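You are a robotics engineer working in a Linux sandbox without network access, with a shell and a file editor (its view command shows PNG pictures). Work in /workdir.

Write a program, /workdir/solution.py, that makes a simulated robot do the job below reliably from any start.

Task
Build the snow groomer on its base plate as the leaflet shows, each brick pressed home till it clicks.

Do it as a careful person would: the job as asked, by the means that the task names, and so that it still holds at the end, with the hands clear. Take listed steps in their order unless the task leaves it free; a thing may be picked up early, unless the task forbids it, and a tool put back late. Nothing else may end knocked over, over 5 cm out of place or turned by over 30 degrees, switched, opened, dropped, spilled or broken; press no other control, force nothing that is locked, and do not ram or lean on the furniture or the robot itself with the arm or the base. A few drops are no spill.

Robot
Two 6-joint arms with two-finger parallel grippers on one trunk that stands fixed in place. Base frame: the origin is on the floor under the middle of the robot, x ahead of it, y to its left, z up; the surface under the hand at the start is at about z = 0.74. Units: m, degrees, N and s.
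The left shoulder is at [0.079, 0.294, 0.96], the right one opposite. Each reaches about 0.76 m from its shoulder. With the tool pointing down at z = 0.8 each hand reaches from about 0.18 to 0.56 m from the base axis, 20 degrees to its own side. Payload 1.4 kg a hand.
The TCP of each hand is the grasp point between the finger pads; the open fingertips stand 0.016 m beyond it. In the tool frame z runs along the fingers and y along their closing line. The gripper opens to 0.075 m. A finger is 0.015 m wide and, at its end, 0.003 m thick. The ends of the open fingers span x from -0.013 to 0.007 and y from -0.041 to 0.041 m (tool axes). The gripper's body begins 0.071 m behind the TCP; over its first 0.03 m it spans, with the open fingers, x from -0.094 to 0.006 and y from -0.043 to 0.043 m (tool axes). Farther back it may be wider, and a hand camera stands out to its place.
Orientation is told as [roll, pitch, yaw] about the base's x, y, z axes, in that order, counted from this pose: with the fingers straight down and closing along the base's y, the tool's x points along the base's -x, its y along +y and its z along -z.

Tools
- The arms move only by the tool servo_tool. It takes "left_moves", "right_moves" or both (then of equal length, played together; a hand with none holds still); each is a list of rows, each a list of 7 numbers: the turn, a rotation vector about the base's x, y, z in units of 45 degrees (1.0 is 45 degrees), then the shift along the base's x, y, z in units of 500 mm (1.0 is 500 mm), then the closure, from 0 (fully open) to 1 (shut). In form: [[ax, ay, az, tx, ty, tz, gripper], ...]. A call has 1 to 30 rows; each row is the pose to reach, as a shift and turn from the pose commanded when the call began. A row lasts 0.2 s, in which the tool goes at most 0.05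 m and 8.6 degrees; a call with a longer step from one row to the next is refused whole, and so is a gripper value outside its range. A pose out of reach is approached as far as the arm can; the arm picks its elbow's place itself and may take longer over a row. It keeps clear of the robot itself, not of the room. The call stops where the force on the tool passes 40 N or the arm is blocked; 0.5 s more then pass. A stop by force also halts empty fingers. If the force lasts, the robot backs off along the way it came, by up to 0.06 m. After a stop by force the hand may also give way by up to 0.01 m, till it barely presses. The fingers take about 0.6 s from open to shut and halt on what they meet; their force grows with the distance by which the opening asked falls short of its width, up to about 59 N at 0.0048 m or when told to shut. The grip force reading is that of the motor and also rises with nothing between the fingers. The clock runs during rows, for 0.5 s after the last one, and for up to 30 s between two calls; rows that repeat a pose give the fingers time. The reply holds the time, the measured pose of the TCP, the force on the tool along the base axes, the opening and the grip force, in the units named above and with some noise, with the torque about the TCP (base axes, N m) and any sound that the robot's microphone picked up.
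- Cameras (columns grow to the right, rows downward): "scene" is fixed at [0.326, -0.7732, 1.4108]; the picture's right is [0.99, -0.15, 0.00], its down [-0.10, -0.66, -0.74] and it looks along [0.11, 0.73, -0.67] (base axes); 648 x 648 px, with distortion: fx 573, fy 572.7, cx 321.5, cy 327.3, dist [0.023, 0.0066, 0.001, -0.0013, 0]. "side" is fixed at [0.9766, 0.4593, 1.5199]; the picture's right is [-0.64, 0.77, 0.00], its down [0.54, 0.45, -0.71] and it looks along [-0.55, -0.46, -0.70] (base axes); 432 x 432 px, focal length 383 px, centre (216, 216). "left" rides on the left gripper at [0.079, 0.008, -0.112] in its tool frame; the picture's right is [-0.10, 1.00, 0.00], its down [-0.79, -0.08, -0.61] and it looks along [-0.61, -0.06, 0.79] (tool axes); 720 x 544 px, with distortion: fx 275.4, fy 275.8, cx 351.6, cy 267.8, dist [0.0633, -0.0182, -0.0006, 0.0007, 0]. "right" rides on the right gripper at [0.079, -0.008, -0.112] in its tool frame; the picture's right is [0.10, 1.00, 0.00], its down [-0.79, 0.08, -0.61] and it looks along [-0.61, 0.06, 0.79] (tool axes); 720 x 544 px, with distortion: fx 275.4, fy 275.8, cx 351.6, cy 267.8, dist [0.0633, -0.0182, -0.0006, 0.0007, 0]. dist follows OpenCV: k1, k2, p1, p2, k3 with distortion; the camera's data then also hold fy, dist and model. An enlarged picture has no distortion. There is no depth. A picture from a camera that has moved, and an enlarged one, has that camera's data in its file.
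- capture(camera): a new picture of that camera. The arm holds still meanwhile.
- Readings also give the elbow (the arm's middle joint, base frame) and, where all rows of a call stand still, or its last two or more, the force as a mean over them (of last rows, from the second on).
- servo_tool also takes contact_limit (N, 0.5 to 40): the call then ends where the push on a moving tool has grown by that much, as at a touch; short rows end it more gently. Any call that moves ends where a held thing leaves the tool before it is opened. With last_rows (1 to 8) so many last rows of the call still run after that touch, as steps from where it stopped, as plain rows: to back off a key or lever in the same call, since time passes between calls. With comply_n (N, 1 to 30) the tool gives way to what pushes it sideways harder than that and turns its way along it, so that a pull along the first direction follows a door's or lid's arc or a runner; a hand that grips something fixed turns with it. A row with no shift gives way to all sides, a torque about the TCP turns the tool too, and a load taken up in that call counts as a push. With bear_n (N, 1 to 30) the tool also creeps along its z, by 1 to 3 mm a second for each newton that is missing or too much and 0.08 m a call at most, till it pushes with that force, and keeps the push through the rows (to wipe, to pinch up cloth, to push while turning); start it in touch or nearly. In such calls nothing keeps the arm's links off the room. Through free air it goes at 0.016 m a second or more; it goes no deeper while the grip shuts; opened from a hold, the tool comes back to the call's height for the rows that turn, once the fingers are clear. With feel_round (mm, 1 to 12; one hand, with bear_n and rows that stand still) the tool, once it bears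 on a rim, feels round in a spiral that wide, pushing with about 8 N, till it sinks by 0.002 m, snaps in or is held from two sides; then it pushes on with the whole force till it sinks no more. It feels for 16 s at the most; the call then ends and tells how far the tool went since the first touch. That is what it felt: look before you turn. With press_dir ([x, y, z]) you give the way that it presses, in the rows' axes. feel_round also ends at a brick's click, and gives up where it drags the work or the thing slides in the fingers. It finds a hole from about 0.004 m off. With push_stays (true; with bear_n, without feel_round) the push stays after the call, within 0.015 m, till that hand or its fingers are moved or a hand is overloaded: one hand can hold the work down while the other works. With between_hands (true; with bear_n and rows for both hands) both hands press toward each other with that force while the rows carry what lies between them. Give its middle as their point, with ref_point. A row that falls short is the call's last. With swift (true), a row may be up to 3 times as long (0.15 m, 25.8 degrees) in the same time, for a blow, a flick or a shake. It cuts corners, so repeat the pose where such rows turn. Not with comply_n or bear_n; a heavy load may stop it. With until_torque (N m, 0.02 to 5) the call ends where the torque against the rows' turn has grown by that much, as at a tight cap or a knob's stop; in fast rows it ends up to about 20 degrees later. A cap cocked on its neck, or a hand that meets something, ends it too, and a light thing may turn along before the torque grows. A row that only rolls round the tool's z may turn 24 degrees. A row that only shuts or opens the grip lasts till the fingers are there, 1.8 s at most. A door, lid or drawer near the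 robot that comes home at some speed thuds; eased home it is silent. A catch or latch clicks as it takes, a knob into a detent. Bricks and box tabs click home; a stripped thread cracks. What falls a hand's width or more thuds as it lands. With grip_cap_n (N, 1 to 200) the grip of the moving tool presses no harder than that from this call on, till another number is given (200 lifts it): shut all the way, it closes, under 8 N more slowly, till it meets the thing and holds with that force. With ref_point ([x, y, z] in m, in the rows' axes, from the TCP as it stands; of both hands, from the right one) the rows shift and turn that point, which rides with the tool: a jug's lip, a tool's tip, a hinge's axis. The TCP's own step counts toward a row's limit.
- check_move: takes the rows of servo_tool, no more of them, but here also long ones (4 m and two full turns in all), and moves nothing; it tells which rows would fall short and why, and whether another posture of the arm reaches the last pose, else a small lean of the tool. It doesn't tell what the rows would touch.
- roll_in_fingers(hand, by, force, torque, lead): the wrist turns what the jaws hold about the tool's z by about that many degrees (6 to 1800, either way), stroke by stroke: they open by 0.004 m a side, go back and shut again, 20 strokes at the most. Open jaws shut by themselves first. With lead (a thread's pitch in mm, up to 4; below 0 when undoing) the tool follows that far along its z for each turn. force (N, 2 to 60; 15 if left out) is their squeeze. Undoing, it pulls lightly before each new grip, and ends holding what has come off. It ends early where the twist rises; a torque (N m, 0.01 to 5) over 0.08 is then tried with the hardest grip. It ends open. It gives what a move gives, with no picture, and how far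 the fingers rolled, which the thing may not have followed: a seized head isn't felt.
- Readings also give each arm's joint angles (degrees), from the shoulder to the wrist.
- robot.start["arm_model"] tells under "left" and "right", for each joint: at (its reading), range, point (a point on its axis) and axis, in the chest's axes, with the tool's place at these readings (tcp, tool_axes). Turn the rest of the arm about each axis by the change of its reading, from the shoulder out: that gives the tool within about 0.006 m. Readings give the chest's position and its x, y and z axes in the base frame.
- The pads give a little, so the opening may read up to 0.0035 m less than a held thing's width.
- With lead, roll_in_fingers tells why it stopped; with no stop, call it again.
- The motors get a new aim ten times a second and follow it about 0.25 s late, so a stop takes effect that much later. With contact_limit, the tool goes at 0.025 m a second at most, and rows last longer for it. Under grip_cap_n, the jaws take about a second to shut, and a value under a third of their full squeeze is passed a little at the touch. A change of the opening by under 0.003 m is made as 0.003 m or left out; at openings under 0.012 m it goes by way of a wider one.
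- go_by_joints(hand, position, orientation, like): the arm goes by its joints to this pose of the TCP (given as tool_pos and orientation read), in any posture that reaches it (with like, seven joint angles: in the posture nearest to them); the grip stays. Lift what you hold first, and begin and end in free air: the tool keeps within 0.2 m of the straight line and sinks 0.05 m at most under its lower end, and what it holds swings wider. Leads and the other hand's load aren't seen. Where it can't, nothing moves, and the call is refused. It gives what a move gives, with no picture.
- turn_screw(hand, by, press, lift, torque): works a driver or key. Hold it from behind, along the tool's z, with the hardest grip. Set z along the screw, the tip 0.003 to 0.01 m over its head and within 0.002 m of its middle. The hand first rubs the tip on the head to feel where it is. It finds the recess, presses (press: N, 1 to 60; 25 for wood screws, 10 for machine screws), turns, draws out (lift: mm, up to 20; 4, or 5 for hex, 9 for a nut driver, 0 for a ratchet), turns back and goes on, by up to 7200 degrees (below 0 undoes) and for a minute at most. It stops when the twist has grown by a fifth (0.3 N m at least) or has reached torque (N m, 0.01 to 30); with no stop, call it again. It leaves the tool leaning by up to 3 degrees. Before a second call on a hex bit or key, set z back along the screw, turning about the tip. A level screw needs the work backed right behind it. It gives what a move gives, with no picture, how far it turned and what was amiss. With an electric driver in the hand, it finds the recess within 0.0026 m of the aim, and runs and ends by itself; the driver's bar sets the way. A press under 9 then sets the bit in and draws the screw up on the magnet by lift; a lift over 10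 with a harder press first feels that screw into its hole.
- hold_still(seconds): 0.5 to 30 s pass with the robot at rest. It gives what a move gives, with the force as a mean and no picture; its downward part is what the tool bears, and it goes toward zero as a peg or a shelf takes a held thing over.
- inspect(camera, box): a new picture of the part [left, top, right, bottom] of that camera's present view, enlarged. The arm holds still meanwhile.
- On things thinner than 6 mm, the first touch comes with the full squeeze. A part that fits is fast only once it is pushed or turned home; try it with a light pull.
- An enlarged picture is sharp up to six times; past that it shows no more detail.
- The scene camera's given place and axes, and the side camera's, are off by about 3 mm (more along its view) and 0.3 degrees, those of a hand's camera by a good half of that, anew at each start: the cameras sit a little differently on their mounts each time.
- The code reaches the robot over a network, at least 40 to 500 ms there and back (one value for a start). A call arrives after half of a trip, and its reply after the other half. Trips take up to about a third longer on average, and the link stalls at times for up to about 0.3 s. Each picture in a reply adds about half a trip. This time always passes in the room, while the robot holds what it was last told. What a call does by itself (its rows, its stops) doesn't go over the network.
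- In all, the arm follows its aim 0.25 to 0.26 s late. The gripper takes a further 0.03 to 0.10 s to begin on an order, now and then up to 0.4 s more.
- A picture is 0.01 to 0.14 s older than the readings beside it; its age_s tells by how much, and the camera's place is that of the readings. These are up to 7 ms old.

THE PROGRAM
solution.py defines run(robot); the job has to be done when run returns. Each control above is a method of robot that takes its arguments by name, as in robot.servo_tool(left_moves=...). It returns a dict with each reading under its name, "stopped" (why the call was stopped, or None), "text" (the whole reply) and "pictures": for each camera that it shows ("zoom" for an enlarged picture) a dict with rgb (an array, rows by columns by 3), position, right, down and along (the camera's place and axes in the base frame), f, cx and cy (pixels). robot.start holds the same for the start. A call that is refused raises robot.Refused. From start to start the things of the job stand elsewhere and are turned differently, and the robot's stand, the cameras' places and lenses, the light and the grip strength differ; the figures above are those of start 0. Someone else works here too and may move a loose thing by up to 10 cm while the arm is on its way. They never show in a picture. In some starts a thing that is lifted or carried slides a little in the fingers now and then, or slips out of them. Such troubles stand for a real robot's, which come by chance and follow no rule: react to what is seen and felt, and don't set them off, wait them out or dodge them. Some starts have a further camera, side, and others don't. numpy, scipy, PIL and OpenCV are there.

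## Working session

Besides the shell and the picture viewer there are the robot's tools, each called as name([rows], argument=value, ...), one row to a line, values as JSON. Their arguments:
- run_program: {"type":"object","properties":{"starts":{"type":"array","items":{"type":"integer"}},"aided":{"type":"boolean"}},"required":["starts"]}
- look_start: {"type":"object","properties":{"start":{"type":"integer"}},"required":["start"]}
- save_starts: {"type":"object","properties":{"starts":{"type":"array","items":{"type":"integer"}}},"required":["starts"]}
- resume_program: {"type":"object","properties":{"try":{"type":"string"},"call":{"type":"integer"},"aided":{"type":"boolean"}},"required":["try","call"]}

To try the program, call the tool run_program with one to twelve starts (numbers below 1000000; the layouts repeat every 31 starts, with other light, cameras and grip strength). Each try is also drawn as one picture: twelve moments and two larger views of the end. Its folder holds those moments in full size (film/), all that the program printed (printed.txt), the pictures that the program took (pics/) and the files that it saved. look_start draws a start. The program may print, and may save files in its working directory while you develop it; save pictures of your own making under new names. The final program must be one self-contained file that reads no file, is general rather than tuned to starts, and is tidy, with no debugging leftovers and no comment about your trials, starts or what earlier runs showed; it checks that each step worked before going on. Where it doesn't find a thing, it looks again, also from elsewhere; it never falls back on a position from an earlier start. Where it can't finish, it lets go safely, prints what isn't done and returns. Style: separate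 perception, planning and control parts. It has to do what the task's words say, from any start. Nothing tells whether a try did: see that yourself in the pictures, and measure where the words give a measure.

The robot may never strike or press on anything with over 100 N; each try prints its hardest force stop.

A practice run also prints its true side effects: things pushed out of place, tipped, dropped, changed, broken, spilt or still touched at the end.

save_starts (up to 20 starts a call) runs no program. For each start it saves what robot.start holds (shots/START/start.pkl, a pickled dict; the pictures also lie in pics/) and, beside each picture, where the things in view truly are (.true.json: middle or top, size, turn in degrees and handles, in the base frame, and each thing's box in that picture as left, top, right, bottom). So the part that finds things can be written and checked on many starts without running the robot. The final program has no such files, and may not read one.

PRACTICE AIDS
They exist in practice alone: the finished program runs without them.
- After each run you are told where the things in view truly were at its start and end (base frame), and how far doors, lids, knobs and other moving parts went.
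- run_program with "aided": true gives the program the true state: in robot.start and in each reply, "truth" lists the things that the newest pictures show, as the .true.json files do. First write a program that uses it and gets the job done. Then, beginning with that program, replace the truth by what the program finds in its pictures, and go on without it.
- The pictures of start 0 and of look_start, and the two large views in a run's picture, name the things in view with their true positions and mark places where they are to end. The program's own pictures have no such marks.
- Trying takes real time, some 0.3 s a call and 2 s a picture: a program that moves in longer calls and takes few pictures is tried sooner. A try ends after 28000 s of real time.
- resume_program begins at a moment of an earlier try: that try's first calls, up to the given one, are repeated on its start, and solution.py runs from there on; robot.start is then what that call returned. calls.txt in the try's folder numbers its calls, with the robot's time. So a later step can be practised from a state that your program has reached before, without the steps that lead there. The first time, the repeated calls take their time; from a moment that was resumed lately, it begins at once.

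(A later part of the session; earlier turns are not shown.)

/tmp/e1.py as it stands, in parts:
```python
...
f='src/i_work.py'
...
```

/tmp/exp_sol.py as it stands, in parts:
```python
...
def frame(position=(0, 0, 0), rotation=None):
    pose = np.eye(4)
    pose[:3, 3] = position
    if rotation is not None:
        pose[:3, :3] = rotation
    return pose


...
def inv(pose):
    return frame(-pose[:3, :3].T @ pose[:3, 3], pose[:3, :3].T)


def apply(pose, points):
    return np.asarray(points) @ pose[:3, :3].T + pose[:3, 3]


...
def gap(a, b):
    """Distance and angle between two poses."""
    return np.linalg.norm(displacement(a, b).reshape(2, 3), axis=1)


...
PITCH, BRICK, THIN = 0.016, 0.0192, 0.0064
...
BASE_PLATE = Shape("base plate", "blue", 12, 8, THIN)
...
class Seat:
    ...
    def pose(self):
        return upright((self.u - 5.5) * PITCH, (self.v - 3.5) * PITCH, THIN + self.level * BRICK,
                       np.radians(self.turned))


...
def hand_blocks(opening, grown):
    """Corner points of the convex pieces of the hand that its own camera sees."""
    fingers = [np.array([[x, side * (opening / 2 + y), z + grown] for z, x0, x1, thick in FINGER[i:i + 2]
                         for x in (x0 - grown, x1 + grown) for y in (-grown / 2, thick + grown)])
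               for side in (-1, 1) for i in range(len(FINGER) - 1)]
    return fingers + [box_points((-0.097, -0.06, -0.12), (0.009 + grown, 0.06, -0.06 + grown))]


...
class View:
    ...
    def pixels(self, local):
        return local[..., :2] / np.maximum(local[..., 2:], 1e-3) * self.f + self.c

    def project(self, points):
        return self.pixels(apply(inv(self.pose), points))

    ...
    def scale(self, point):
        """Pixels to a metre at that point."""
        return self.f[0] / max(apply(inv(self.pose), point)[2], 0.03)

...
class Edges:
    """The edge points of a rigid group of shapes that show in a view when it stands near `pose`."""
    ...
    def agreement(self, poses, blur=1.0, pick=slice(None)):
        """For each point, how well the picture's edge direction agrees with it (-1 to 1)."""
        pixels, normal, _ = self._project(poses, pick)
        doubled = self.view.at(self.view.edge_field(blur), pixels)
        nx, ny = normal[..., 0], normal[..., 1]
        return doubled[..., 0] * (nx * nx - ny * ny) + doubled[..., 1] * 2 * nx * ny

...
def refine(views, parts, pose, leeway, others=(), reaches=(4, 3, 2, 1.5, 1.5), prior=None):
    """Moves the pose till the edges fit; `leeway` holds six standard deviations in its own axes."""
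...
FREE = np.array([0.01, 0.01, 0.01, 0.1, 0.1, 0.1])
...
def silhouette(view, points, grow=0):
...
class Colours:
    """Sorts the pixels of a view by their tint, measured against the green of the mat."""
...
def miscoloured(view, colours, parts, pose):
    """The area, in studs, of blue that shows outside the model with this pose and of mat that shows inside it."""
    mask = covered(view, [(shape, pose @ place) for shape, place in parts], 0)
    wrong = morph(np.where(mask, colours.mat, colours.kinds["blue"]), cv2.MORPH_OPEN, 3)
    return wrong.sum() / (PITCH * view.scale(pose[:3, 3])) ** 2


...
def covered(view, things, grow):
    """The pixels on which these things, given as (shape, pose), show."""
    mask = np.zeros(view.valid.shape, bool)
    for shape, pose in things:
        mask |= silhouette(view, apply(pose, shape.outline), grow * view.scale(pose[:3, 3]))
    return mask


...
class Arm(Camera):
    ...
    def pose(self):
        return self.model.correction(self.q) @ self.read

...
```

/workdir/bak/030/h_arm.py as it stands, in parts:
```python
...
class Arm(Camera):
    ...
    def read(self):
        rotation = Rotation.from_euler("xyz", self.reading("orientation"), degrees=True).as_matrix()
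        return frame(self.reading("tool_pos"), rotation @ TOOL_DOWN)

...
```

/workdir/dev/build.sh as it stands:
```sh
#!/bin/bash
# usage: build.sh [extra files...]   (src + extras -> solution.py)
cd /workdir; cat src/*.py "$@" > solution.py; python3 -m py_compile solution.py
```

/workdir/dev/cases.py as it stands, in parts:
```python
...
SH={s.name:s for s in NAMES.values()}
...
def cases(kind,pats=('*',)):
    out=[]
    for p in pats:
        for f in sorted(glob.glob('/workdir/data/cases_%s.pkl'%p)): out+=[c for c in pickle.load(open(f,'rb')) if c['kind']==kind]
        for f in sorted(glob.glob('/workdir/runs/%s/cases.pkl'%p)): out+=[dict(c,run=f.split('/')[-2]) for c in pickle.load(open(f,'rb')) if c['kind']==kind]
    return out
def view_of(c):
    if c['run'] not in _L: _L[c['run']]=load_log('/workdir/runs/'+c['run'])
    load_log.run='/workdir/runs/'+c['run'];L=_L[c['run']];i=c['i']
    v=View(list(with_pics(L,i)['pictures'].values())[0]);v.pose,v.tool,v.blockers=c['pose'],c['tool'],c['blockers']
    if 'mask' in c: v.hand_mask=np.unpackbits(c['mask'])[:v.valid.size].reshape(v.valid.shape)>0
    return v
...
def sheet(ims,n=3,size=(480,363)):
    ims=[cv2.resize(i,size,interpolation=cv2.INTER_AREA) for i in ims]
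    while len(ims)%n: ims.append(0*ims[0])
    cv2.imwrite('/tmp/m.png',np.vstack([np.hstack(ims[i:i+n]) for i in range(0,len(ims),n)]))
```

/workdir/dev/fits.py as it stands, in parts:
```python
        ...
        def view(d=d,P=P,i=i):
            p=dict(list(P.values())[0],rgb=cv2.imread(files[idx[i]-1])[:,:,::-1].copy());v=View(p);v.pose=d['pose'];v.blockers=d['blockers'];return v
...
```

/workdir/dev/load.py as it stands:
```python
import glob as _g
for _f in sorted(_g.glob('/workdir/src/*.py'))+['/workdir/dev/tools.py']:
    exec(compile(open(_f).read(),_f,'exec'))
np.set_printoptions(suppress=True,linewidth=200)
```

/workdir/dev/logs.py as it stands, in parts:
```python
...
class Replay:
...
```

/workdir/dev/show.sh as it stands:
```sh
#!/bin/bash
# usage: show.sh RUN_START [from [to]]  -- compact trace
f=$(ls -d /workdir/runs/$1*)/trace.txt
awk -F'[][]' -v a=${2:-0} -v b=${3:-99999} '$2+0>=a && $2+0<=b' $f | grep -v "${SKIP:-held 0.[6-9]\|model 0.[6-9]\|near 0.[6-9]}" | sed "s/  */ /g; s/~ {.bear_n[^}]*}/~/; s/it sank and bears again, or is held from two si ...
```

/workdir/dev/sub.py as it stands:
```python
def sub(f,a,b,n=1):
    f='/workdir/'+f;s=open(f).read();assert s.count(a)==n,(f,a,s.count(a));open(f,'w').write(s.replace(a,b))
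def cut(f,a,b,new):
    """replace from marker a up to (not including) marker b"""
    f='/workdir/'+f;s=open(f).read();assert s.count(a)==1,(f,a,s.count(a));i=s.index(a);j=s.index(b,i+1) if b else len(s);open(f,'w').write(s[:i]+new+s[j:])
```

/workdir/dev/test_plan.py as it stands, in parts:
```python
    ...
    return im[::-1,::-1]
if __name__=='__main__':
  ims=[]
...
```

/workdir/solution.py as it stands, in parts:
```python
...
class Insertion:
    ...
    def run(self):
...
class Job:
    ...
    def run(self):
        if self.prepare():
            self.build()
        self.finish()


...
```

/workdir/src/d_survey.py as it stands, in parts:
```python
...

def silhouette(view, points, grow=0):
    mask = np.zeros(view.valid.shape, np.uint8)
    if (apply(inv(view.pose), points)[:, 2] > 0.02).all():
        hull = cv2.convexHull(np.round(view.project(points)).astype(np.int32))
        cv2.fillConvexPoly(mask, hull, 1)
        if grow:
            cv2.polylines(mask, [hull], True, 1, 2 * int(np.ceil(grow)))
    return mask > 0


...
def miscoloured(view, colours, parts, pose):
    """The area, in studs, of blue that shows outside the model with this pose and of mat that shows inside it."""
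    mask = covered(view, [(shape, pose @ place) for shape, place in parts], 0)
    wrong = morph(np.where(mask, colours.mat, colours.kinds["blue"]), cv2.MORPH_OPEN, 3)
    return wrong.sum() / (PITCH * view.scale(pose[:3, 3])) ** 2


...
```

```bash
cd /workdir; dev/build.sh; md5sum solution.py; ls runs | tail -3; SKIP=xxxx dev/show.sh 053 50 175 | grep -v "     n \|press\|held 0\|near 0" | head -70; cat runs/052_start208/pics/138_zoom.json
```

```text
541df591ecb4905be609cc3458f89487  solution.py
052_start208
052_start209
053_start208
[52] found red 2x4 slope 0.79/-0.6 | missing 0
[52] SHADE black [ 0.34 -0.1 ] -1.24 -1.3 -1.3 -1.3 -1.3 -1.2 -1.2 -1.1 -1.1
[52] SHADE white [0.33 0.03] 0.31 0.2 0.3 0.3 0.3 0.3 0.3 0.3 0.4 0.4 0.4
[52] SHADE black [0.36 0.12] -1.32 -1.4 -1.4 -1.3 -1.3 -1.2 -1.1
[52] SHADE grey [0.61 0.26] -0.33 -0.4 -0.4 -0.3 -0.2
[52] STEP drag right 0/25t cost 3.5 from [ 0.478 -0.065] to [ 0.45 -0.11] t=102
[55] model 0.85 1.1 1.8 -0.1 -0.2 0.2 -0.0
[63] straddled 0.6 0.8 -1.3 F 3.1 3.9 6.7
[64] shut 24.3 -0.8 0.1 1.5 0.2 0.1 -0.3
[68] ease F 2.4 1.7 7.3 T -0.03 0.31 -0.07
[72] model 0.85 -1.9 -0.6 0.2 -0.2 0.3 0.1
[72] STEP BUILD grey 2x4 brick left 20/32 cost 2.5 from [0.611 0.256] to [-0.08 0. ] t=143
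[79] shut 30.4 -2.0 -0.1 -0.3 -0.2 -0.1 -0.3
[84] model 0.79 -1.0 -0.6 -0.6 -0.1 -0.1 0.1
[84] Ew 0.5 1.4 25.8 0.2 -0.3 0.0 off 1.42 s 0.73 0.79 F -2.0 1.1 1.4
[86] E -0.4 2.2 6.5 0.1 0.1 0.1 off 2.29 s 0.73 0.81 F 0.0 -0.8 1.1
[88] E -0.8 -0.6 5.5 0.1 0.2 -0.0 off 0.99 s 0.73 0.83 F -0.6 1.6 -0.5
[88] LAND -0.8 -0.6 5.5 T2.0
[89] n 0.4 0.0 -3.1 -> -0.8 0.2 3.9 lead -0.1 0.9 0.0 F 4.8
[90] Et -0.8 -0.7 4.2 0.1 0.2 -0.0 off 1.04 s 0.73 0.83 F 1.1 -0.9 4.8
[90] rub aim 0.0 T2.0
[91] n 2.9 0.6 1.0 -> 1.4 -0.2 3.7 lead 0.9 0.9 1.7 F 0.9
[92] Et 0.0 0.1 3.5 0.2 0.2 -0.2 off 0.20 s 0.73 0.82 F -3.5 4.6 0.9
[94] ~ {} heard: click
[94] RELEASE full F 1.2 -1.4 24.5
[98] model 0.78 4.9 6.8 0.6 -0.1 -0.2 0.2
[98] DONE short 0 q [ 42. 54. 63. 48. 104. 39.]
[98] STEP BUILD yellow 2x4 slope right 20/64 cost 4.3 from [ 0.585 -0.363] to [0.08 0. ] t=186
[107] shut 62.5 -3.2 0.1 -2.8 0.1 -0.6 -0.1
[112] model 0.68 14.8 0.9 -0.8 -0.1 -0.1 0.2
[112] Ew 1.0 16.6 23.1 0.1 0.4 0.2 off 16.73 s 0.84 0.68 F 1.5 0.4 0.4
[114] model 0.38 0.3 0.3 -0.4 -0.0 -0.1 -0.0
[114] E 0.8 4.4 6.9 0.2 0.1 -0.2 off 4.56 s 0.84 0.38 F -0.8 0.4 0.3
[116] model 0.40 0.6 0.1 0.5 0.0 -0.0 -0.0
[116] E -0.0 1.4 5.3 0.1 0.1 -0.4 off 1.53 s 0.84 0.40 F -0.9 0.0 0.5
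[118] model 0.36 0.1 0.1 0.2 -0.0 -0.0 -0.0
[118] E -0.1 0.0 5.3 0.0 0.1 -0.5 off 0.22 s 0.84 0.36 F 2.7 2.0 -1.5
[118] LAND -0.1 0.0 5.3 T2.0
[119] n 0.1 0.0 -2.9 -> -0.1 -1.2 4.6 lead -0.7 -1.8 0.8 F 1.1
[120] model 0.37 0.0 -0.3 -0.7 -0.0 -0.0 0.0
[120] Et 0.3 -0.6 5.1 0.1 0.1 -0.5 off 0.88 s 0.84 0.37 F 0.1 0.3 1.1
[120] rub aim 0.0 T2.0
[121] n 1.8 0.6 -1.0 -> 0.8 -1.1 4.1 lead 0.6 -1.3 1.0 F 1.1
[122] n 1.3 0.0 -0.4 -> 0.8 -0.4 3.9 lead 2.0 -1.9 0.9 F 1.3
[123] n 1.3 0.0 -0.3 -> 3.0 0.1 4.3 lead 1.1 -2.6 0.3 F 0.7
[124] model 0.33 -1.7 0.6 -0.0 0.1 0.0 0.4
[124] MISHAP the base plate isn't where it was
[125] model 0.60 -49.8 0.2 0.1 0.1 0.2 0.4
[125] Ewt -8.5 -47.5 4.7 -0.1 -0.2 -0.8 off 48.59 s 0.84 0.60 F -2.0 -1.2 0.7
[125] rub aim 0.0 T2.0
[126] n 4.0 3.0 -0.7 by -0.0 -0.0 0.8 -> -5.7 -46.9 4.3 lead 1.7 -0.8 0.1 F 4.1
[127] n 4.0 0.0 0.8 -> -1.8 -46.7 4.5 lead 1.8 -1.0 0.6 F 2.1
[128] n 3.9 0.0 0.0 -> 3.5 -47.0 5.2 lead 0.5 -0.7 -0.0 F 0.6
[129] model 0.56 -0.9 1.8 -0.1 -0.0 -0.1 1.0
[129] Et 0.4 -46.5 5.2 0.2 -0.0 -1.1 off 46.99 s 0.84 0.56 F -3.0 -1.6 0.6
[129] rub aim 0.0 T2.0
[130] n 1.7 3.0 -1.3 by -0.0 0.0 1.1 -> 1.1 -45.7 4.3 lead 1.0 0.8 -0.4 F 3.6
[131] n -3.2 0.0 0.6 -> 0.8 -45.6 4.9 lead -2.0 0.6 -0.4 F 4.4
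[132] n -2.9 0.0 1.0 -> -0.5 -45.2 5.2 lead -3.6 0.1 0.4 F 2.8
[133] model 0.55 -0.5 -0.5 0.4 -0.1 0.0 0.0
[133] Et 0.1 -45.3 5.0 1.0 -0.4 0.3 off 45.45 s 0.84 0.55 F 2.7 -0.6 2.8
[133] rub aim 0.6 T2.0
[134] n -2.2 3.0 0.3 -> -3.6 -43.4 5.0 lead -2.7 0.8 0.6 F 1.9
[135] n 4.0 0.0 -0.6 -> -1.6 -43.4 4.5 lead -0.8 0.8 0.5 F 0.7
[136] n 3.7 0.0 -0.5 -> 0.3 -43.0 4.3 lead 1.0 0.3 0.2 F 0.3
[137] model 0.58 -0.3 0.6 -0.2 0.1 -0.0 -0.1
[137] Et -0.1 -42.6 4.5 0.2 -0.6 0.5 off 42.84 s 0.84 0.58 F -2.7 -1.2 0.3
[137] rub aim -0.6 T2.0
[138] n 2.2 3.0 -0.7 -> 1.3 -40.7 3.8 lead 1.5 0.9 0.1 F 3.6
[139] n -3.4 0.0 0.6 -> 1.3 -41.1 4.5 lead -1.9 1.3 0.2 F 4.8
{"position": [0.4367, -0.0749, 0.8818], "right": [0.9954, 0.0955, 0.0107], "down": [0.0454, -0.565, 0.8239], "along": [0.0847, -0.8196, -0.5667], "f": 287.4, "cx": 351.9, "cy": 268.7, "age_s": 0.099}
```

```bash
cd /workdir; cat dev/tools.py | head -40; cat > /tmp/a1.py <<'EOF'
exec(open('/workdir/dev/load.py').read()); import pickle; exec(open('/workdir/dev/cases.py').read())
SH[BASE_PLATE.name]=BASE_PLATE
C=[c for c in cases('model',['053*'])]
ims=[]
for c in C:
    if c['i'] not in (112,114,125): continue
    v=view_of(c); parts=[(SH[n],p) for n,p in c['parts']]; others=[(SH[n],p) for n,p in c['others']]
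    v.hand_mask=np.any([silhouette(v, apply(v.tool, b)) for b in hand_blocks(c['opening'][0], 0.004)], axis=0)
    for n,h in c['load']: v.hand_mask|=covered(v,[(SH[n],v.tool@h)],0.003)
    col=Colours(v,c['guesses'][0][2,3])
    print(c['i'],c['span'],'mat',col.mat_tint,col.mat_level)
    for u in range(-4,3):
        p=refine([v],parts,c['fit']@frame((u*PITCH,0,0)),FREE,others)
        e=Edges(v,parts,p,others); a=e.agreement(p)
        print('  u',u,'n',len(e),e.on_body.sum(),'evid %.0f'%((a-0.3)*(1+e.on_body)).sum(),'body %.2f studs %.2f'%(a[e.on_body].mean() if e.on_body.any() else 0,a[~e.on_body].mean()),'mis %.2f'%miscoloured(v,col,parts,p))
    im=v.rgb[:,:,::-1].copy(); im2=im.copy()
    im2[col.mat]=(0,160,0); im2[col.kinds['blue']]=(255,0,0); im2[v.hand_mask]=(60,60,60)
    e=Edges(v,parts,c['fit'],others)
    for x,y in v.project(apply(c['fit'],e.points)): cv2.circle(im,(int(x),int(y)),1,(0,0,255),-1)
    ims+=[im,im2]
sheet(ims,2,(720,544))
EOF
python3 /tmp/a1.py; cp /tmp/m.png view/m.png
```

```text
# dev-only helpers, appended to experiments
import pickle
NAMES={'light blue base plate':BASE_PLATE,'yellow two-by-four sloped brick':YELLOW_SLOPE,'grey two-by-four brick':GREY_2X4,'black two-by-two sloped brick':BLACK_SLOPE,'black two-by-four brick':BLACK_2X4,'red two-by-six brick':RED_2X6,'yellow one-by-two brick':YELLOW_1X2,'white two-by-four brick':WHITE_2X4,'red two-by-four sloped brick':RED_SLOPE,'red two-by-four building plate':RED_PLATE,'orange round brick':ORANGE_ROUND,'grey round brick':GREY_ROUND}
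def true_pose(t):
    s=NAMES[t['name']]
    yaw=np.radians(t['yaw'])+(0 if s.form=='slope' or s is BASE_PLATE else np.pi/2)
    return s,upright(*t['centre'][:2],t['foot_top_z'][0],yaw)
def overlay(view,items,others=(),k=2,crop=None,dot=6):
    im=cv2.resize(view.rgb[:,:,::-1],None,fx=k,fy=k,interpolation=cv2.INTER_CUBIC)
    im=(255*(im/255.)**.7).astype(np.uint8);allp=[]
    for i,(parts,pose) in enumerate(items):
        oth=list(others)+[(s,p2@p) for j,(pp,p2) in enumerate(items) if j!=i for s,p in pp]
        e=Edges(view,parts,pose,oth)
        u=(view.project(apply(pose,e.points))+.5)*k-.5;allp.append(u)
        for x in u: cv2.circle(im,tuple(np.round(x*8).astype(int)),dot,[(0,255,0),(255,0,255),(0,255,255)][i%3],-1,cv2.LINE_AA,3)
    if crop is not None and len(allp[-1]):
        c=allp[-1].mean(0).astype(int);im=cv2.getRectSubPix(im,crop,(float(c[0]),float(c[1])))
    return im
def fmt(T): return np.r_[T[:3,3]*1e3,np.degrees(rotvec(T))].round(2).tolist()
LOG=[]
_init=Link.__init__
def _start(self,robot):
    _init(self,robot);LOG.append(('start',{},dict(robot.start)))
Link.__init__=_start
_call=Link.call
def _logged(self,name,**a):
    r=_call(self,name,**a)
    extra=[x for x in r['text'].split('\n') if not x.startswith(('left_','right_','chest','time_s','right joints','left joints','taken','stops so far','stopped in')) and 'has an f, cx' not in x]
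    if extra or r['stopped']: print('   [%d]'%len(LOG),(r['stopped'] or '').split('hand): ')[-1].split('; the comm')[0],*extra)
    LOG.append((name,a,{k:v for k,v in r.items()}))
    return r
Link.call=_logged
def save_log(): pickle.dump(LOG,open('log.pkl','wb'))
def tool_pose(p,yaw,pitch=0,roll=0): return frame(p,Rotation.from_euler('xyz',[roll,pitch,yaw],degrees=True).as_matrix()@TOOL_DOWN)
def truths(link):
    t=link.readings['truth'];t=t['things'] if isinstance(t,dict) else t
    return [true_pose(x) for x in t]
112 0.009 mat [-0.15458632 -0.25852346] 4.65243
  u -4 n 835 108 evid 332 body 0.42 studs 0.72 mis 9.86
  u -3 n 1099 124 evid 455 body 0.54 studs 0.71 mis 14.81
  u -2 n 1352 129 evid 531 body 0.55 studs 0.68 mis 20.79
  u -1 n 1444 108 evid 619 body 0.89 studs 0.67 mis 27.77
  u 0 n 1520 120 evid 574 body 0.71 studs 0.64 mis 1.25
  u 1 n 1575 123 evid 547 body 0.64 studs 0.62 mis 1.66
  u 2 n 1626 132 evid 524 body 0.56 studs 0.61 mis 2.03
114 0.003 mat [-0.13965273 -0.26067924] 4.301258
  u -4 n 109 43 evid 3 body 0.00 studs 0.74 mis 1.30
  u -3 n 299 48 evid 93 body 0.09 studs 0.75 mis 2.37
  u -2 n 488 43 evid 191 body 0.12 studs 0.76 mis 3.71
  u -1 n 544 12 evid 262 body 0.93 studs 0.76 mis 5.35
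  u 0 n 620 19 evid 219 body 0.08 studs 0.68 mis 7.28
  u 1 n 706 27 evid 202 body 0.22 studs 0.60 mis 0.56
  u 2 n 748 19 evid 182 body 0.03 studs 0.56 mis 0.88
125 0.009 mat [-0.1522727  -0.25567198] 4.6933885
  u -4 n 0 0 evid 0 body 0.00 studs nan mis 2.87
  u -3 n 82 47 evid -9 body 0.08 studs 0.65 mis 2.87
  u -2 n 363 81 evid 104 body 0.19 studs 0.73 mis 2.87
  u -1 n 626 97 evid 233 body 0.33 studs 0.73 mis 3.89
  u 0 n 890 113 evid 371 body 0.48 studs 0.73 mis 7.50
  u 1 n 1141 117 evid 523 body 0.69 studs 0.72 mis 12.31
  u 2 n 1255 100 evid 596 body 0.90 studs 0.71 mis 18.30/tmp/a1.py:15: RuntimeWarning: Mean of empty slice.
  print('  u',u,'n',len(e),e.on_body.sum(),'evid %.0f'%((a-0.3)*(1+e.on_body)).sum(),'body %.2f studs %.2f'%(a[e.on_body].mean() if e.on_body.any() else 0,a[~e.on_body].mean()),'mis %.2f'%miscoloured(v,col,parts,p))
numpy/_core/_methods.py:144: RuntimeWarning: invalid value encountered in scalar divide
  ret = ret.dtype.type(ret / rcount)
```

View /workdir/view/m.png

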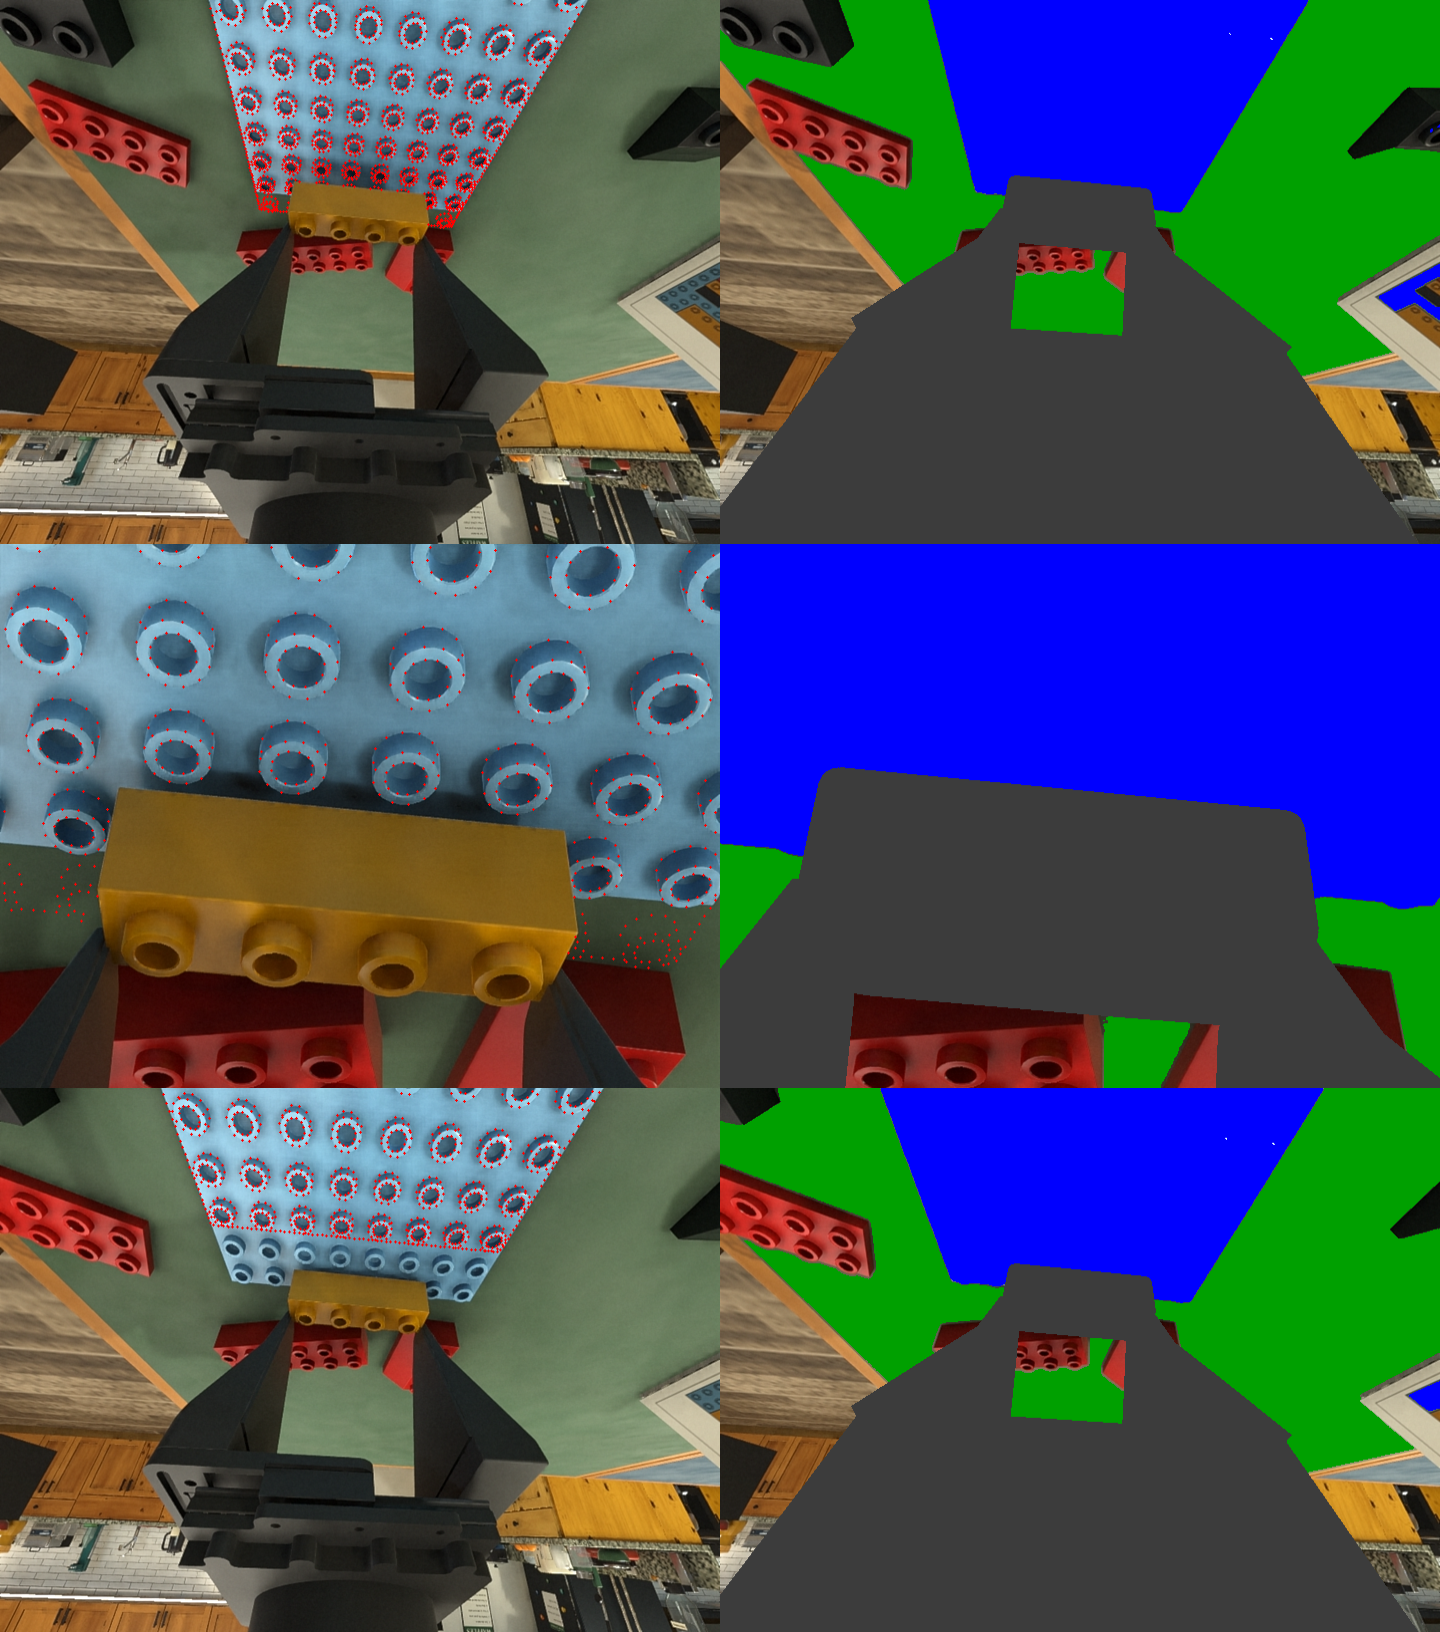

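```bash
cd /workdir; cat > dev/collect3.py <<'EOF'
# replays a run with its own solution.py and stores the arguments of all plate fits
import sys,pickle,os,io,contextlib
RUN=sys.argv[1];src=open('/workdir/runs/%s/solution.py'%RUN).read().split('# ---- dev-only tracing')[0]
exec(src);exec(open('/workdir/dev/logs.py').read())
R=Replay(RUN);OUT=[]
_f=fit_model
def fit_model(view,parts,guesses,others=(),span=0.006):
    r=_f(view,parts,guesses,others,span)
    if span>0.004:
        OUT.append(dict(kind='model',run=RUN,i=R.i,pose=view.pose,tool=getattr(view,'tool',None),blockers=view.blockers,mask=np.packbits(view.hand_mask),
            parts=[(s.name,p) for s,p in parts],guesses=list(guesses),others=[(s.name,p) for s,p in others],span=span,fit=r[0],score=r[1],caller=sys._getframe(2).f_code.co_name))
    return r
J=Job(R)
try:
    with contextlib.redirect_stdout(io.StringIO()): J.run()
except (R.End,AssertionError) as e: print(RUN,'ended',R.i,e)
pickle.dump(OUT,open('/workdir/data/cases_m%s.pkl'%RUN,'wb'));print(RUN,len(OUT),R.i,len(R.L))
EOF
export OMP_NUM_THREADS=1 OPENBLAS_NUM_THREADS=1; (ls runs | grep '^04[45]_' | nohup xargs -P2 -n1 python3 dev/collect3.py > /tmp/collect3.log 2>&1 &) ; sleep 420; cat /tmp/collect3.log
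```

```text
044_start189 43 605 654
044_start188 48 702 750
```

```bash
cd /workdir; cat > /tmp/e.py <<'EOF'
exec(open('/workdir/dev/sub.py').read())
sub('src/d_survey.py','''def silhouette(view, points, grow=0):
    mask = np.zeros(view.valid.shape, np.uint8)
    if (apply(inv(view.pose), points)[:, 2] > 0.02).all():
        hull = cv2.convexHull(np.round(view.project(points)).astype(np.int32))
''','''def in_front(points, least=0.02):
    """Points that span what lies before a camera of the convex body that these span, all in its frame."""
    if not points[:, 2].min() < least < points[:, 2].max():
        return points[points[:, 2] >= least]
    corners = points[ConvexHull(points).vertices]
    near, far = corners[corners[:, 2] < least][:, None], corners[corners[:, 2] >= least]
    cuts = near + (far - near) * (least - near[..., 2:]) / (far - near)[..., 2:]
    return np.r_[far, cuts.reshape(-1, 3)]


def silhouette(view, points, grow=0):
    mask, local = np.zeros(view.valid.shape, np.uint8), in_front(apply(inv(view.pose), points))
    if len(local):
        hull = cv2.convexHull(np.round(view.pixels(local)).astype(np.int32))
''')
sub('src/d_survey.py','''    return wrong.sum() / (PITCH * view.scale(pose[:3, 3])) ** 2
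''','''    depths = apply(inv(view.pose), colours.ground[wrong])[:, 2]
    return (depths ** 3).sum() / (view.eye - colours.ground[0, 0])[2] / view.f.prod() / PITCH ** 2
''')
EOF
python3 /tmp/e.py; grep -n "silhouette(\|covered(" src/*.py; sed -i 's/v.hand_mask=np.any/v.hand_mask=np.any/' /tmp/a1.py; OMP_NUM_THREADS=1 python3 /tmp/a1.py 2>/dev/null
```

```text
src/d_survey.py:24:def silhouette(view, points, grow=0):
src/d_survey.py:97:    mask = covered(view, [(shape, pose @ place) for shape, place in parts], 0)
src/d_survey.py:164:def covered(view, things, grow):
src/d_survey.py:168:        mask |= silhouette(view, apply(pose, shape.outline), grow * view.scale(pose[:3, 3]))
src/d_survey.py:174:    taken, found = covered(view, known, grow), []
src/d_survey.py:190:    body = silhouette(view, apply(pose, shape.corners * 0.92))
src/d_survey.py:191:    ring = silhouette(view, apply(pose, shape.outline), 0.02 * view.scale(pose[:3, 3])) & colours.mat
src/d_survey.py:210:    mask = silhouette(view, apply(pose, shape.corners)) & colours.open
src/d_survey.py:228:def like_silhouette(view, patch, shape, table):
src/d_survey.py:250:    poses = like_silhouette(view, patch, shape, table)
src/d_survey.py:269:    mask = silhouette(view, apply(pose, shape.corners))
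src/d_survey.py:388:        mask = silhouette(view, apply(pose, shape.corners))
src/d_survey.py:391:    taken = covered(view, [thing for thing in things if KINDS.get(thing[0].colour) == kind], 0.003)
src/h_arm.py:212:        view.hand_mask = np.any([silhouette(view, apply(view.tool, block))
src/i_work.py:42:            view.hand_mask |= covered(view, [(self.load.brick.shape, view.tool @ self.load.held)], 0.003)
112 0.009 mat [-0.15458632 -0.25852346] 4.65243
  u -4 n 835 108 evid 332 body 0.42 studs 0.72 mis 29.56
  u -3 n 1099 124 evid 455 body 0.54 studs 0.71 mis 20.98
  u -2 n 1352 129 evid 531 body 0.55 studs 0.68 mis 11.98
  u -1 n 1444 108 evid 619 body 0.89 studs 0.67 mis 9.11
  u 0 n 1520 120 evid 574 body 0.71 studs 0.64 mis 10.99
  u 1 n 1575 123 evid 547 body 0.64 studs 0.62 mis 11.35
  u 2 n 1626 132 evid 524 body 0.56 studs 0.61 mis 11.34
114 0.003 mat [-0.13965273 -0.26067924] 4.301258
  u -4 n 109 43 evid 3 body 0.00 studs 0.74 mis 15.77
  u -3 n 299 48 evid 93 body 0.09 studs 0.75 mis 9.30
  u -2 n 488 43 evid 191 body 0.12 studs 0.76 mis 2.49
  u -1 n 544 12 evid 262 body 0.93 studs 0.76 mis 0.04
  u 0 n 620 19 evid 219 body 0.08 studs 0.68 mis 1.96
  u 1 n 706 27 evid 202 body 0.22 studs 0.60 mis 2.22
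  u 2 n 748 19 evid 182 body 0.03 studs 0.56 mis 3.09
125 0.009 mat [-0.1522727  -0.25567198] 4.6933885
  u -4 n 0 0 evid 0 body 0.00 studs nan mis 45.61
  u -3 n 82 47 evid -9 body 0.08 studs 0.65 mis 43.78
  u -2 n 363 81 evid 104 body 0.19 studs 0.73 mis 35.11
  u -1 n 626 97 evid 233 body 0.33 studs 0.73 mis 26.07
  u 0 n 890 113 evid 371 body 0.48 studs 0.73 mis 17.08
  u 1 n 1141 117 evid 523 body 0.69 studs 0.72 mis 7.77
  u 2 n 1255 100 evid 596 body 0.90 studs 0.71 mis 3.95
```

```bash
cd /workdir; cat > dev/margins.py <<'EOF'
# usage: margins.py PATTERN... -- margins of wide plate fits over their neighbours, with the present code
import sys,pickle
exec(open('/workdir/dev/load.py').read()); exec(open('/workdir/dev/cases.py').read())
def setup(c):
    v=view_of(c); return v,[(SH[n],p) for n,p in c['parts']],[(SH[n],p) for n,p in c['others']]
if __name__=='__main__':
  for pat in sys.argv[1:]:
    out=[]
    for c in cases('model',[pat]):
        v,parts,others=setup(c)
        pose,score=fit_model(v,parts,c['guesses'],others,c['span'])
        col=Colours(v,c['guesses'][0][2,3]); E={}
        for u,w in itertools.product((-1,0,1),repeat=2):
            if u and w: continue
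            p=refine([v],parts,pose@frame((u*PITCH,w*PITCH,0)),FREE,others) if u or w else pose
            e=Edges(v,parts,p,others)
            E[u,w]=(((e.agreement(p)-0.3)*(1+e.on_body)).sum() if len(e) else -999,-60*miscoloured(v,col,parts,p))
        m={k:np.subtract(E[0,0],x) for k,x in E.items() if k!=(0,0)}
        k=min(m,key=lambda k:m[k].sum())
        behind=(apply(inv(v.pose)@pose,BASE_PLATE.corners)[:,2]<0.02).any()
        out.append(dict(run=c['run'],i=c['i'],caller=c['caller'],built=len(parts)-1,old=c['score'],new=score,changed=gap(pose,c['fit'])[0],moved=(inv(c['guesses'][0])@pose)[:2,3],k=k,margin=m[k],behind=behind))
    pickle.dump(out,open('/tmp/margins_%s.pkl'%pat,'wb')); print(pat,len(out),flush=True)
EOF
sleep 560; cat /tmp/collect3.log
```

```text
044_start189 43 605 654
044_start188 48 702 750
044_start190 44 665 715
044_start191 45 725 773
044_start192 49 804 845
044_start193 48 846 893
044_start194 51 783 831
044_start195 46 779 826
```

```bash
sleep 570; cat /tmp/collect3.log
```

```text
044_start189 43 605 654
044_start188 48 702 750
044_start190 44 665 715
044_start191 45 725 773
044_start192 49 804 845
044_start193 48 846 893
044_start194 51 783 831
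044_start195 46 779 826
045_start192 44 694 695
045_start194 48 818 819
045_start197 42 647 648
```

```bash
cd /workdir; for i in $(seq 57); do pgrep -f collect3.py >/dev/null || break; sleep 10; done; cat /tmp/collect3.log | tail -8
```

```text
045_start192 44 694 695
045_start194 48 818 819
045_start197 42 647 648
045_start196 75 1139 1140
045_start198 44 638 639
045_start199 45 717 718
045_start200 44 681 682
045_start201 45 752 753
```

```bash
cd /workdir; export OMP_NUM_THREADS=1 OPENBLAS_NUM_THREADS=1; (ls data | grep '^cases_m0' | sed 's/cases_//; s/.pkl//' | sort -r | nohup xargs -P2 -n1 python3 dev/margins.py > /tmp/margins.log 2>&1 &); for i in $(seq 57); do sleep 10; pgrep -f margins.py >/dev/null || break; done; cat /tmp/margins.log
```

```text
m045_start200 44
m045_start201 45
m045_start199 45
m045_start198 44
m045_start197 42
m045_start196 75
m045_start194 48
```

```bash
cd /workdir; for i in $(seq 55); do sleep 10; pgrep -f margins.py >/dev/null || break; done; cat > /tmp/mm.py <<'EOF'
import pickle,glob,numpy as np,collections
np.set_printoptions(suppress=True,linewidth=200)
O=[o for f in sorted(glob.glob('/tmp/margins_*.pkl')) for o in pickle.load(open(f,'rb'))]
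print(len(O),'behind',sum(o['behind'] for o in O),'changed',sum(o['changed']>0.003 for o in O))
by=collections.defaultdict(list)
for o in O: by[o['caller']].append(o)
for k,v in by.items():
    m=np.array([o['margin'].sum() for o in v]); mv=np.array([abs(o['moved']).max()*1e3 for o in v])
    print(k,len(v),'margin pct',np.percentile(m,[0,2,10,50]).round(),'moved',np.percentile(mv,[50,90,98,100]).round(1),'score',np.percentile([o['new'] for o in v],[0,2,10,50]).round(2))
for o in sorted(O,key=lambda o:o['margin'].sum())[:25]+[o for o in O if o['changed']>0.003]:
    print(o['run'],o['i'],o['caller'],'built',o['built'],'sc %.2f %.2f'%(o['old'],o['new']),'chg %.1f'%(o['changed']*1e3),'moved',(o['moved']*1e3).round(1),o['k'],o['margin'].round(),'behind'*int(o['behind']))
EOF
python3 /tmp/mm.py; cat /tmp/margins.log | wc -l
```

```text
761 behind 1 changed 1
find_plate 199 margin pct [ -45.  532. 1225. 1464.] moved [ 1.7  3.   5.7 16.9] score [0.32 0.43 0.74 0.8 ]
track_plate 61 margin pct [ 167.  194.  932. 1563.] moved [1.4 2.9 4.3 4.9] score [0.67 0.67 0.7  0.74]
drag 16 margin pct [ 231.  240.  263. 1313.] moved [1.9 2.7 5.7 7. ] score [0.7  0.7  0.71 0.81]
measure 242 margin pct [ -21.   49.  527. 1274.] moved [1.1 2.3 3.3 5. ] score [0.65 0.68 0.71 0.75]
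run 240 margin pct [ 421.  665.  848. 1688.] moved [ 3.6  7.6  9.9 14.6] score [0.64 0.69 0.72 0.75]
check_seat 3 margin pct [1709. 1713. 1728. 1807.] moved [2.2 3.6 3.9 4. ] score [0.71 0.71 0.72 0.74]
044_start194 4 find_plate built 0 sc 0.32 0.32 chg 0.0 moved [-0.8 -0.7] (1, 0) [ 122. -167.] 
045_start194 4 find_plate built 0 sc 0.32 0.32 chg 0.0 moved [-0.8 -0.7] (1, 0) [ 122. -167.] 
044_start192 133 measure built 1 sc 0.84 0.84 chg 0.0 moved [-1.2 -1.6] (1, 0) [-22.   2.] 
045_start192 121 measure built 1 sc 0.83 0.83 chg 0.0 moved [-2.4 -1.5] (1, 0) [-21.   4.] 
044_start193 189 measure built 0 sc 0.84 0.84 chg 0.0 moved [-1.4  0.9] (-1, 0) [25.  3.] 
044_start193 233 measure built 1 sc 0.80 0.80 chg 0.0 moved [ 1.4 -1. ] (1, 0) [37.  8.] 
045_start198 142 measure built 1 sc 0.80 0.80 chg 0.0 moved [ 1.3 -0.6] (1, 0) [35. 11.] 
044_start190 146 measure built 1 sc 0.77 0.77 chg 0.0 moved [ 0.5 -0.4] (1, 0) [37. 13.] 
044_start191 108 measure built 1 sc 0.80 0.80 chg 0.0 moved [-4.   2.4] (1, 0) [48. 19.] 
044_start189 102 measure built 1 sc 0.81 0.81 chg 0.0 moved [-2.8  0.5] (1, 0) [50. 29.] 
044_start191 153 measure built 1 sc 0.81 0.81 chg 0.0 moved [0.3 0.4] (1, 0) [77.  4.] 
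044_start195 171 measure built 1 sc 0.78 0.78 chg 0.0 moved [-1.9 -2. ] (1, 0) [52. 54.] 
044_start188 84 track_plate built 0 sc 0.72 0.72 chg 0.0 moved [ 0.7 -1.6] (1, 0) [ 37. 130.] 
044_start188 148 measure built 1 sc 0.35 0.76 chg 4.7 moved [-3.4 -0.3] (1, 0) [ 54. 118.] behind
044_start193 129 track_plate built 0 sc 0.85 0.85 chg 0.0 moved [-2.2 -1.1] (-1, 0) [ 56. 136.] 
044_start190 69 track_plate built 0 sc 0.82 0.82 chg 0.0 moved [ 0.  -0.6] (-1, 0) [ 53. 151.] 
044_start190 86 drag built 0 sc 0.81 0.81 chg 0.0 moved [1.3 1.5] (-1, 0) [ 75. 156.] 
045_start200 135 track_plate built 0 sc 0.84 0.84 chg 0.0 moved [ 0.5 -0.3] (1, 0) [ 80. 154.] 
044_start191 54 track_plate built 0 sc 0.84 0.84 chg 0.0 moved [2.  0.8] (1, 0) [ 77. 162.] 
044_start195 105 track_plate built 0 sc 0.83 0.83 chg 0.0 moved [ 1.9 -0.5] (-1, 0) [ 84. 163.] 
044_start195 121 drag built 0 sc 0.84 0.84 chg 0.0 moved [-2.6  0.3] (-1, 0) [ 83. 179.] 
044_start188 99 drag built 0 sc 0.71 0.71 chg 0.0 moved [-2.7  0.5] (1, 0) [ 38. 226.] 
044_start191 71 drag built 0 sc 0.84 0.84 chg 0.0 moved [2.2 0.4] (1, 0) [ 89. 198.] 
044_start188 211 measure built 2 sc 0.77 0.77 chg 0.0 moved [0.7 0.2] (-1, 0) [171. 123.] 
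044_start193 160 drag built 0 sc 0.84 0.84 chg 0.0 moved [1.  0.7] (-1, 0) [104. 201.] 
044_start188 148 measure built 1 sc 0.35 0.76 chg 4.7 moved [-3.4 -0.3] (1, 0) [ 54. 118.] behind
16
```

```bash
cd /workdir; grep -n "def route" -A32 src/*.py | cut -d- -f3- | cut -c1-140; grep -n "def within_reach" -A12 src/*.py | cut -d- -f3-; grep -n "^class World" -A60 src/f_plan.py | cut -d- -f2- | cut -c1-140
```

```text
src/f_plan.py:161:def route(arm, start, goal, points, world, over):
    """Poses that take the hand up, across and down; `points` ride with the tool and pass over all things."""
    ends = arm.joints(np.array([start, goal]))
    if np.isnan(ends).any():
        return [goal]
    count = 1 + int(max(gap(start, goal)[0] / 0.025, np.degrees(abs(ends[1] - ends[0]).max()) / 6))
    blocks, poses, needed = Blocks(world.things()), [], world.table + BRICK + STUD_HEIGHT + over
    for share in np.linspace(0, 1, count + 1):
        pose = arm.forward(ends[0] + share * (ends[1] - ends[0]))
        pose[2, 3] = start[2, 3] + share * (goal - start)[2, 3]
        swept = apply(pose, points)
        poses.append((pose, swept[:, 2].min()))
        needed = max(needed, swept[:, 2].min() + blocks.lift(swept, 0.02) + over)
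    across = [within_reach(arm, raised(pose, max(0, needed - lowest))) for pose, lowest in poses]
    return across[:1] + across + across[-1:] + [goal]


def within_reach(arm, pose):
    """The pose itself, or the nearest one toward the arm's base that the arm reaches."""
    inward = unit(np.r_[arm.base - pose[:2, 3], 0])
    for distance in np.arange(0, 0.05, 0.004):
        if arm.margin(shifted(pose, inward * distance)) > 0:
            return shifted(pose, inward * distance)
    return pose


def stance(arm, azimuth, radius, height, tilt, spin=0):
    """A tool pose given round the arm's base; angles in degrees."""
    azimuth, tilt, spin = np.radians([azimuth, tilt, spin])
    position = np.r_[arm.base + radius * np.array([np.cos(azimuth), np.sin(azimuth)]), TABLE + height]
    return frame(position, tool_rotation(azimuth, tilt) @ turn(UP * spin))


src/f_plan.py:178:def within_reach(arm, pose):
    """The pose itself, or the nearest one toward the arm's base that the arm reaches."""
    inward = unit(np.r_[arm.base - pose[:2, 3], 0])
    for distance in np.arange(0, 0.05, 0.004):
        if arm.margin(shifted(pose, inward * distance)) > 0:
            return shifted(pose, inward * distance)
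    return pose


def stance(arm, azimuth, radius, height, tilt, spin=0):
    """A tool pose given round the arm's base; angles in degrees."""
    azimuth, tilt, spin = np.radians([azimuth, tilt, spin])
    position = np.r_[arm.base + radius * np.array([np.cos(azimuth), np.sin(azimuth)]), TABLE + height]
48:class World:
    """What the robot knows of the table and the things on it."""

    def __init__(self):
        self.table, self.mat = TABLE, Mat()
        self.plate, self.plate_lost = None, False
        self.loose, self.built, self.in_hand = [], [], None
        self.dropped = []       # bricks that got away, with the poses that they last had
        self.disturbed = False  # bricks may have fallen over

    def model(self, without=None):
        """The plate and what is built on it, in the plate's frame."""
        return alone(BASE_PLATE) + [(seat.shape, seat.pose) for seat in self.built if seat is not without]

    def bricks(self, without=None):
        return [(brick.shape, brick.pose) for brick in self.loose if brick is not without]

    def things(self, without=None):
        model = [] if self.plate is None else [(shape, self.plate @ pose) for shape, pose in self.model(without)]
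        return model + self.bricks(without)

    def to_build(self):
        return [seat for seat in LEAFLET if seat not in self.built]

    def missing(self):
        """The shapes that are still needed and whose places aren't known."""
        shapes = [seat.shape for seat in self.to_build()]
        for brick in filter(None, self.loose + [self.in_hand]):
            shapes.remove(brick.shape)
        return shapes

    def add(self, finds):
        """Takes in the finds that stand for missing bricks, best first."""
        for find in sorted(finds, key=lambda find: -find.score):
            fitting = [shape for shape in self.missing() if alike(shape, find.shape)]
            middle = apply(find.pose, find.shape.corners).mean(0)
            if fitting and Blocks(self.bricks()).beside(middle).min(initial=1) > 0.005:
                self.loose.append(Brick(fitting[0], find.pose, [find.shade]))
                self.place(self.loose[-1], find.pose)
        self.name_by_shade()

    def lookalikes(self):
        """The loose bricks that only their shade tells apart."""
        return [brick for brick in self.loose if alike(brick.shape, GREY_2X4)]

    def name_by_shade(self):
        bricks = self.lookalikes()
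        shapes = [shape for shape in self.missing() + [brick.shape for brick in bricks] if alike(shape, GREY_2X4)]
        if bricks:
            misfit = np.subtract.outer([np.median(b.shades) for b in bricks], [SHADES[s.colour] for s in shapes]) ** 2
            for i, j in zip(*linear_sum_assignment(misfit * [[min(len(b.shades), 5)] for b in bricks])):
                bricks[i].shape = shapes[j]

    def level(self, pose):
        """The pose as it must be for a thing that stands on the table."""
        return upright(*pose[:2, 3], self.table, yaw_of(pose))

    def touches(self, shape, pose):
        """Whether a brick with this pose would touch a known thing."""
        return Blocks(self.things()).lift(apply(pose, shape.points), 0.002) > -0.005
```

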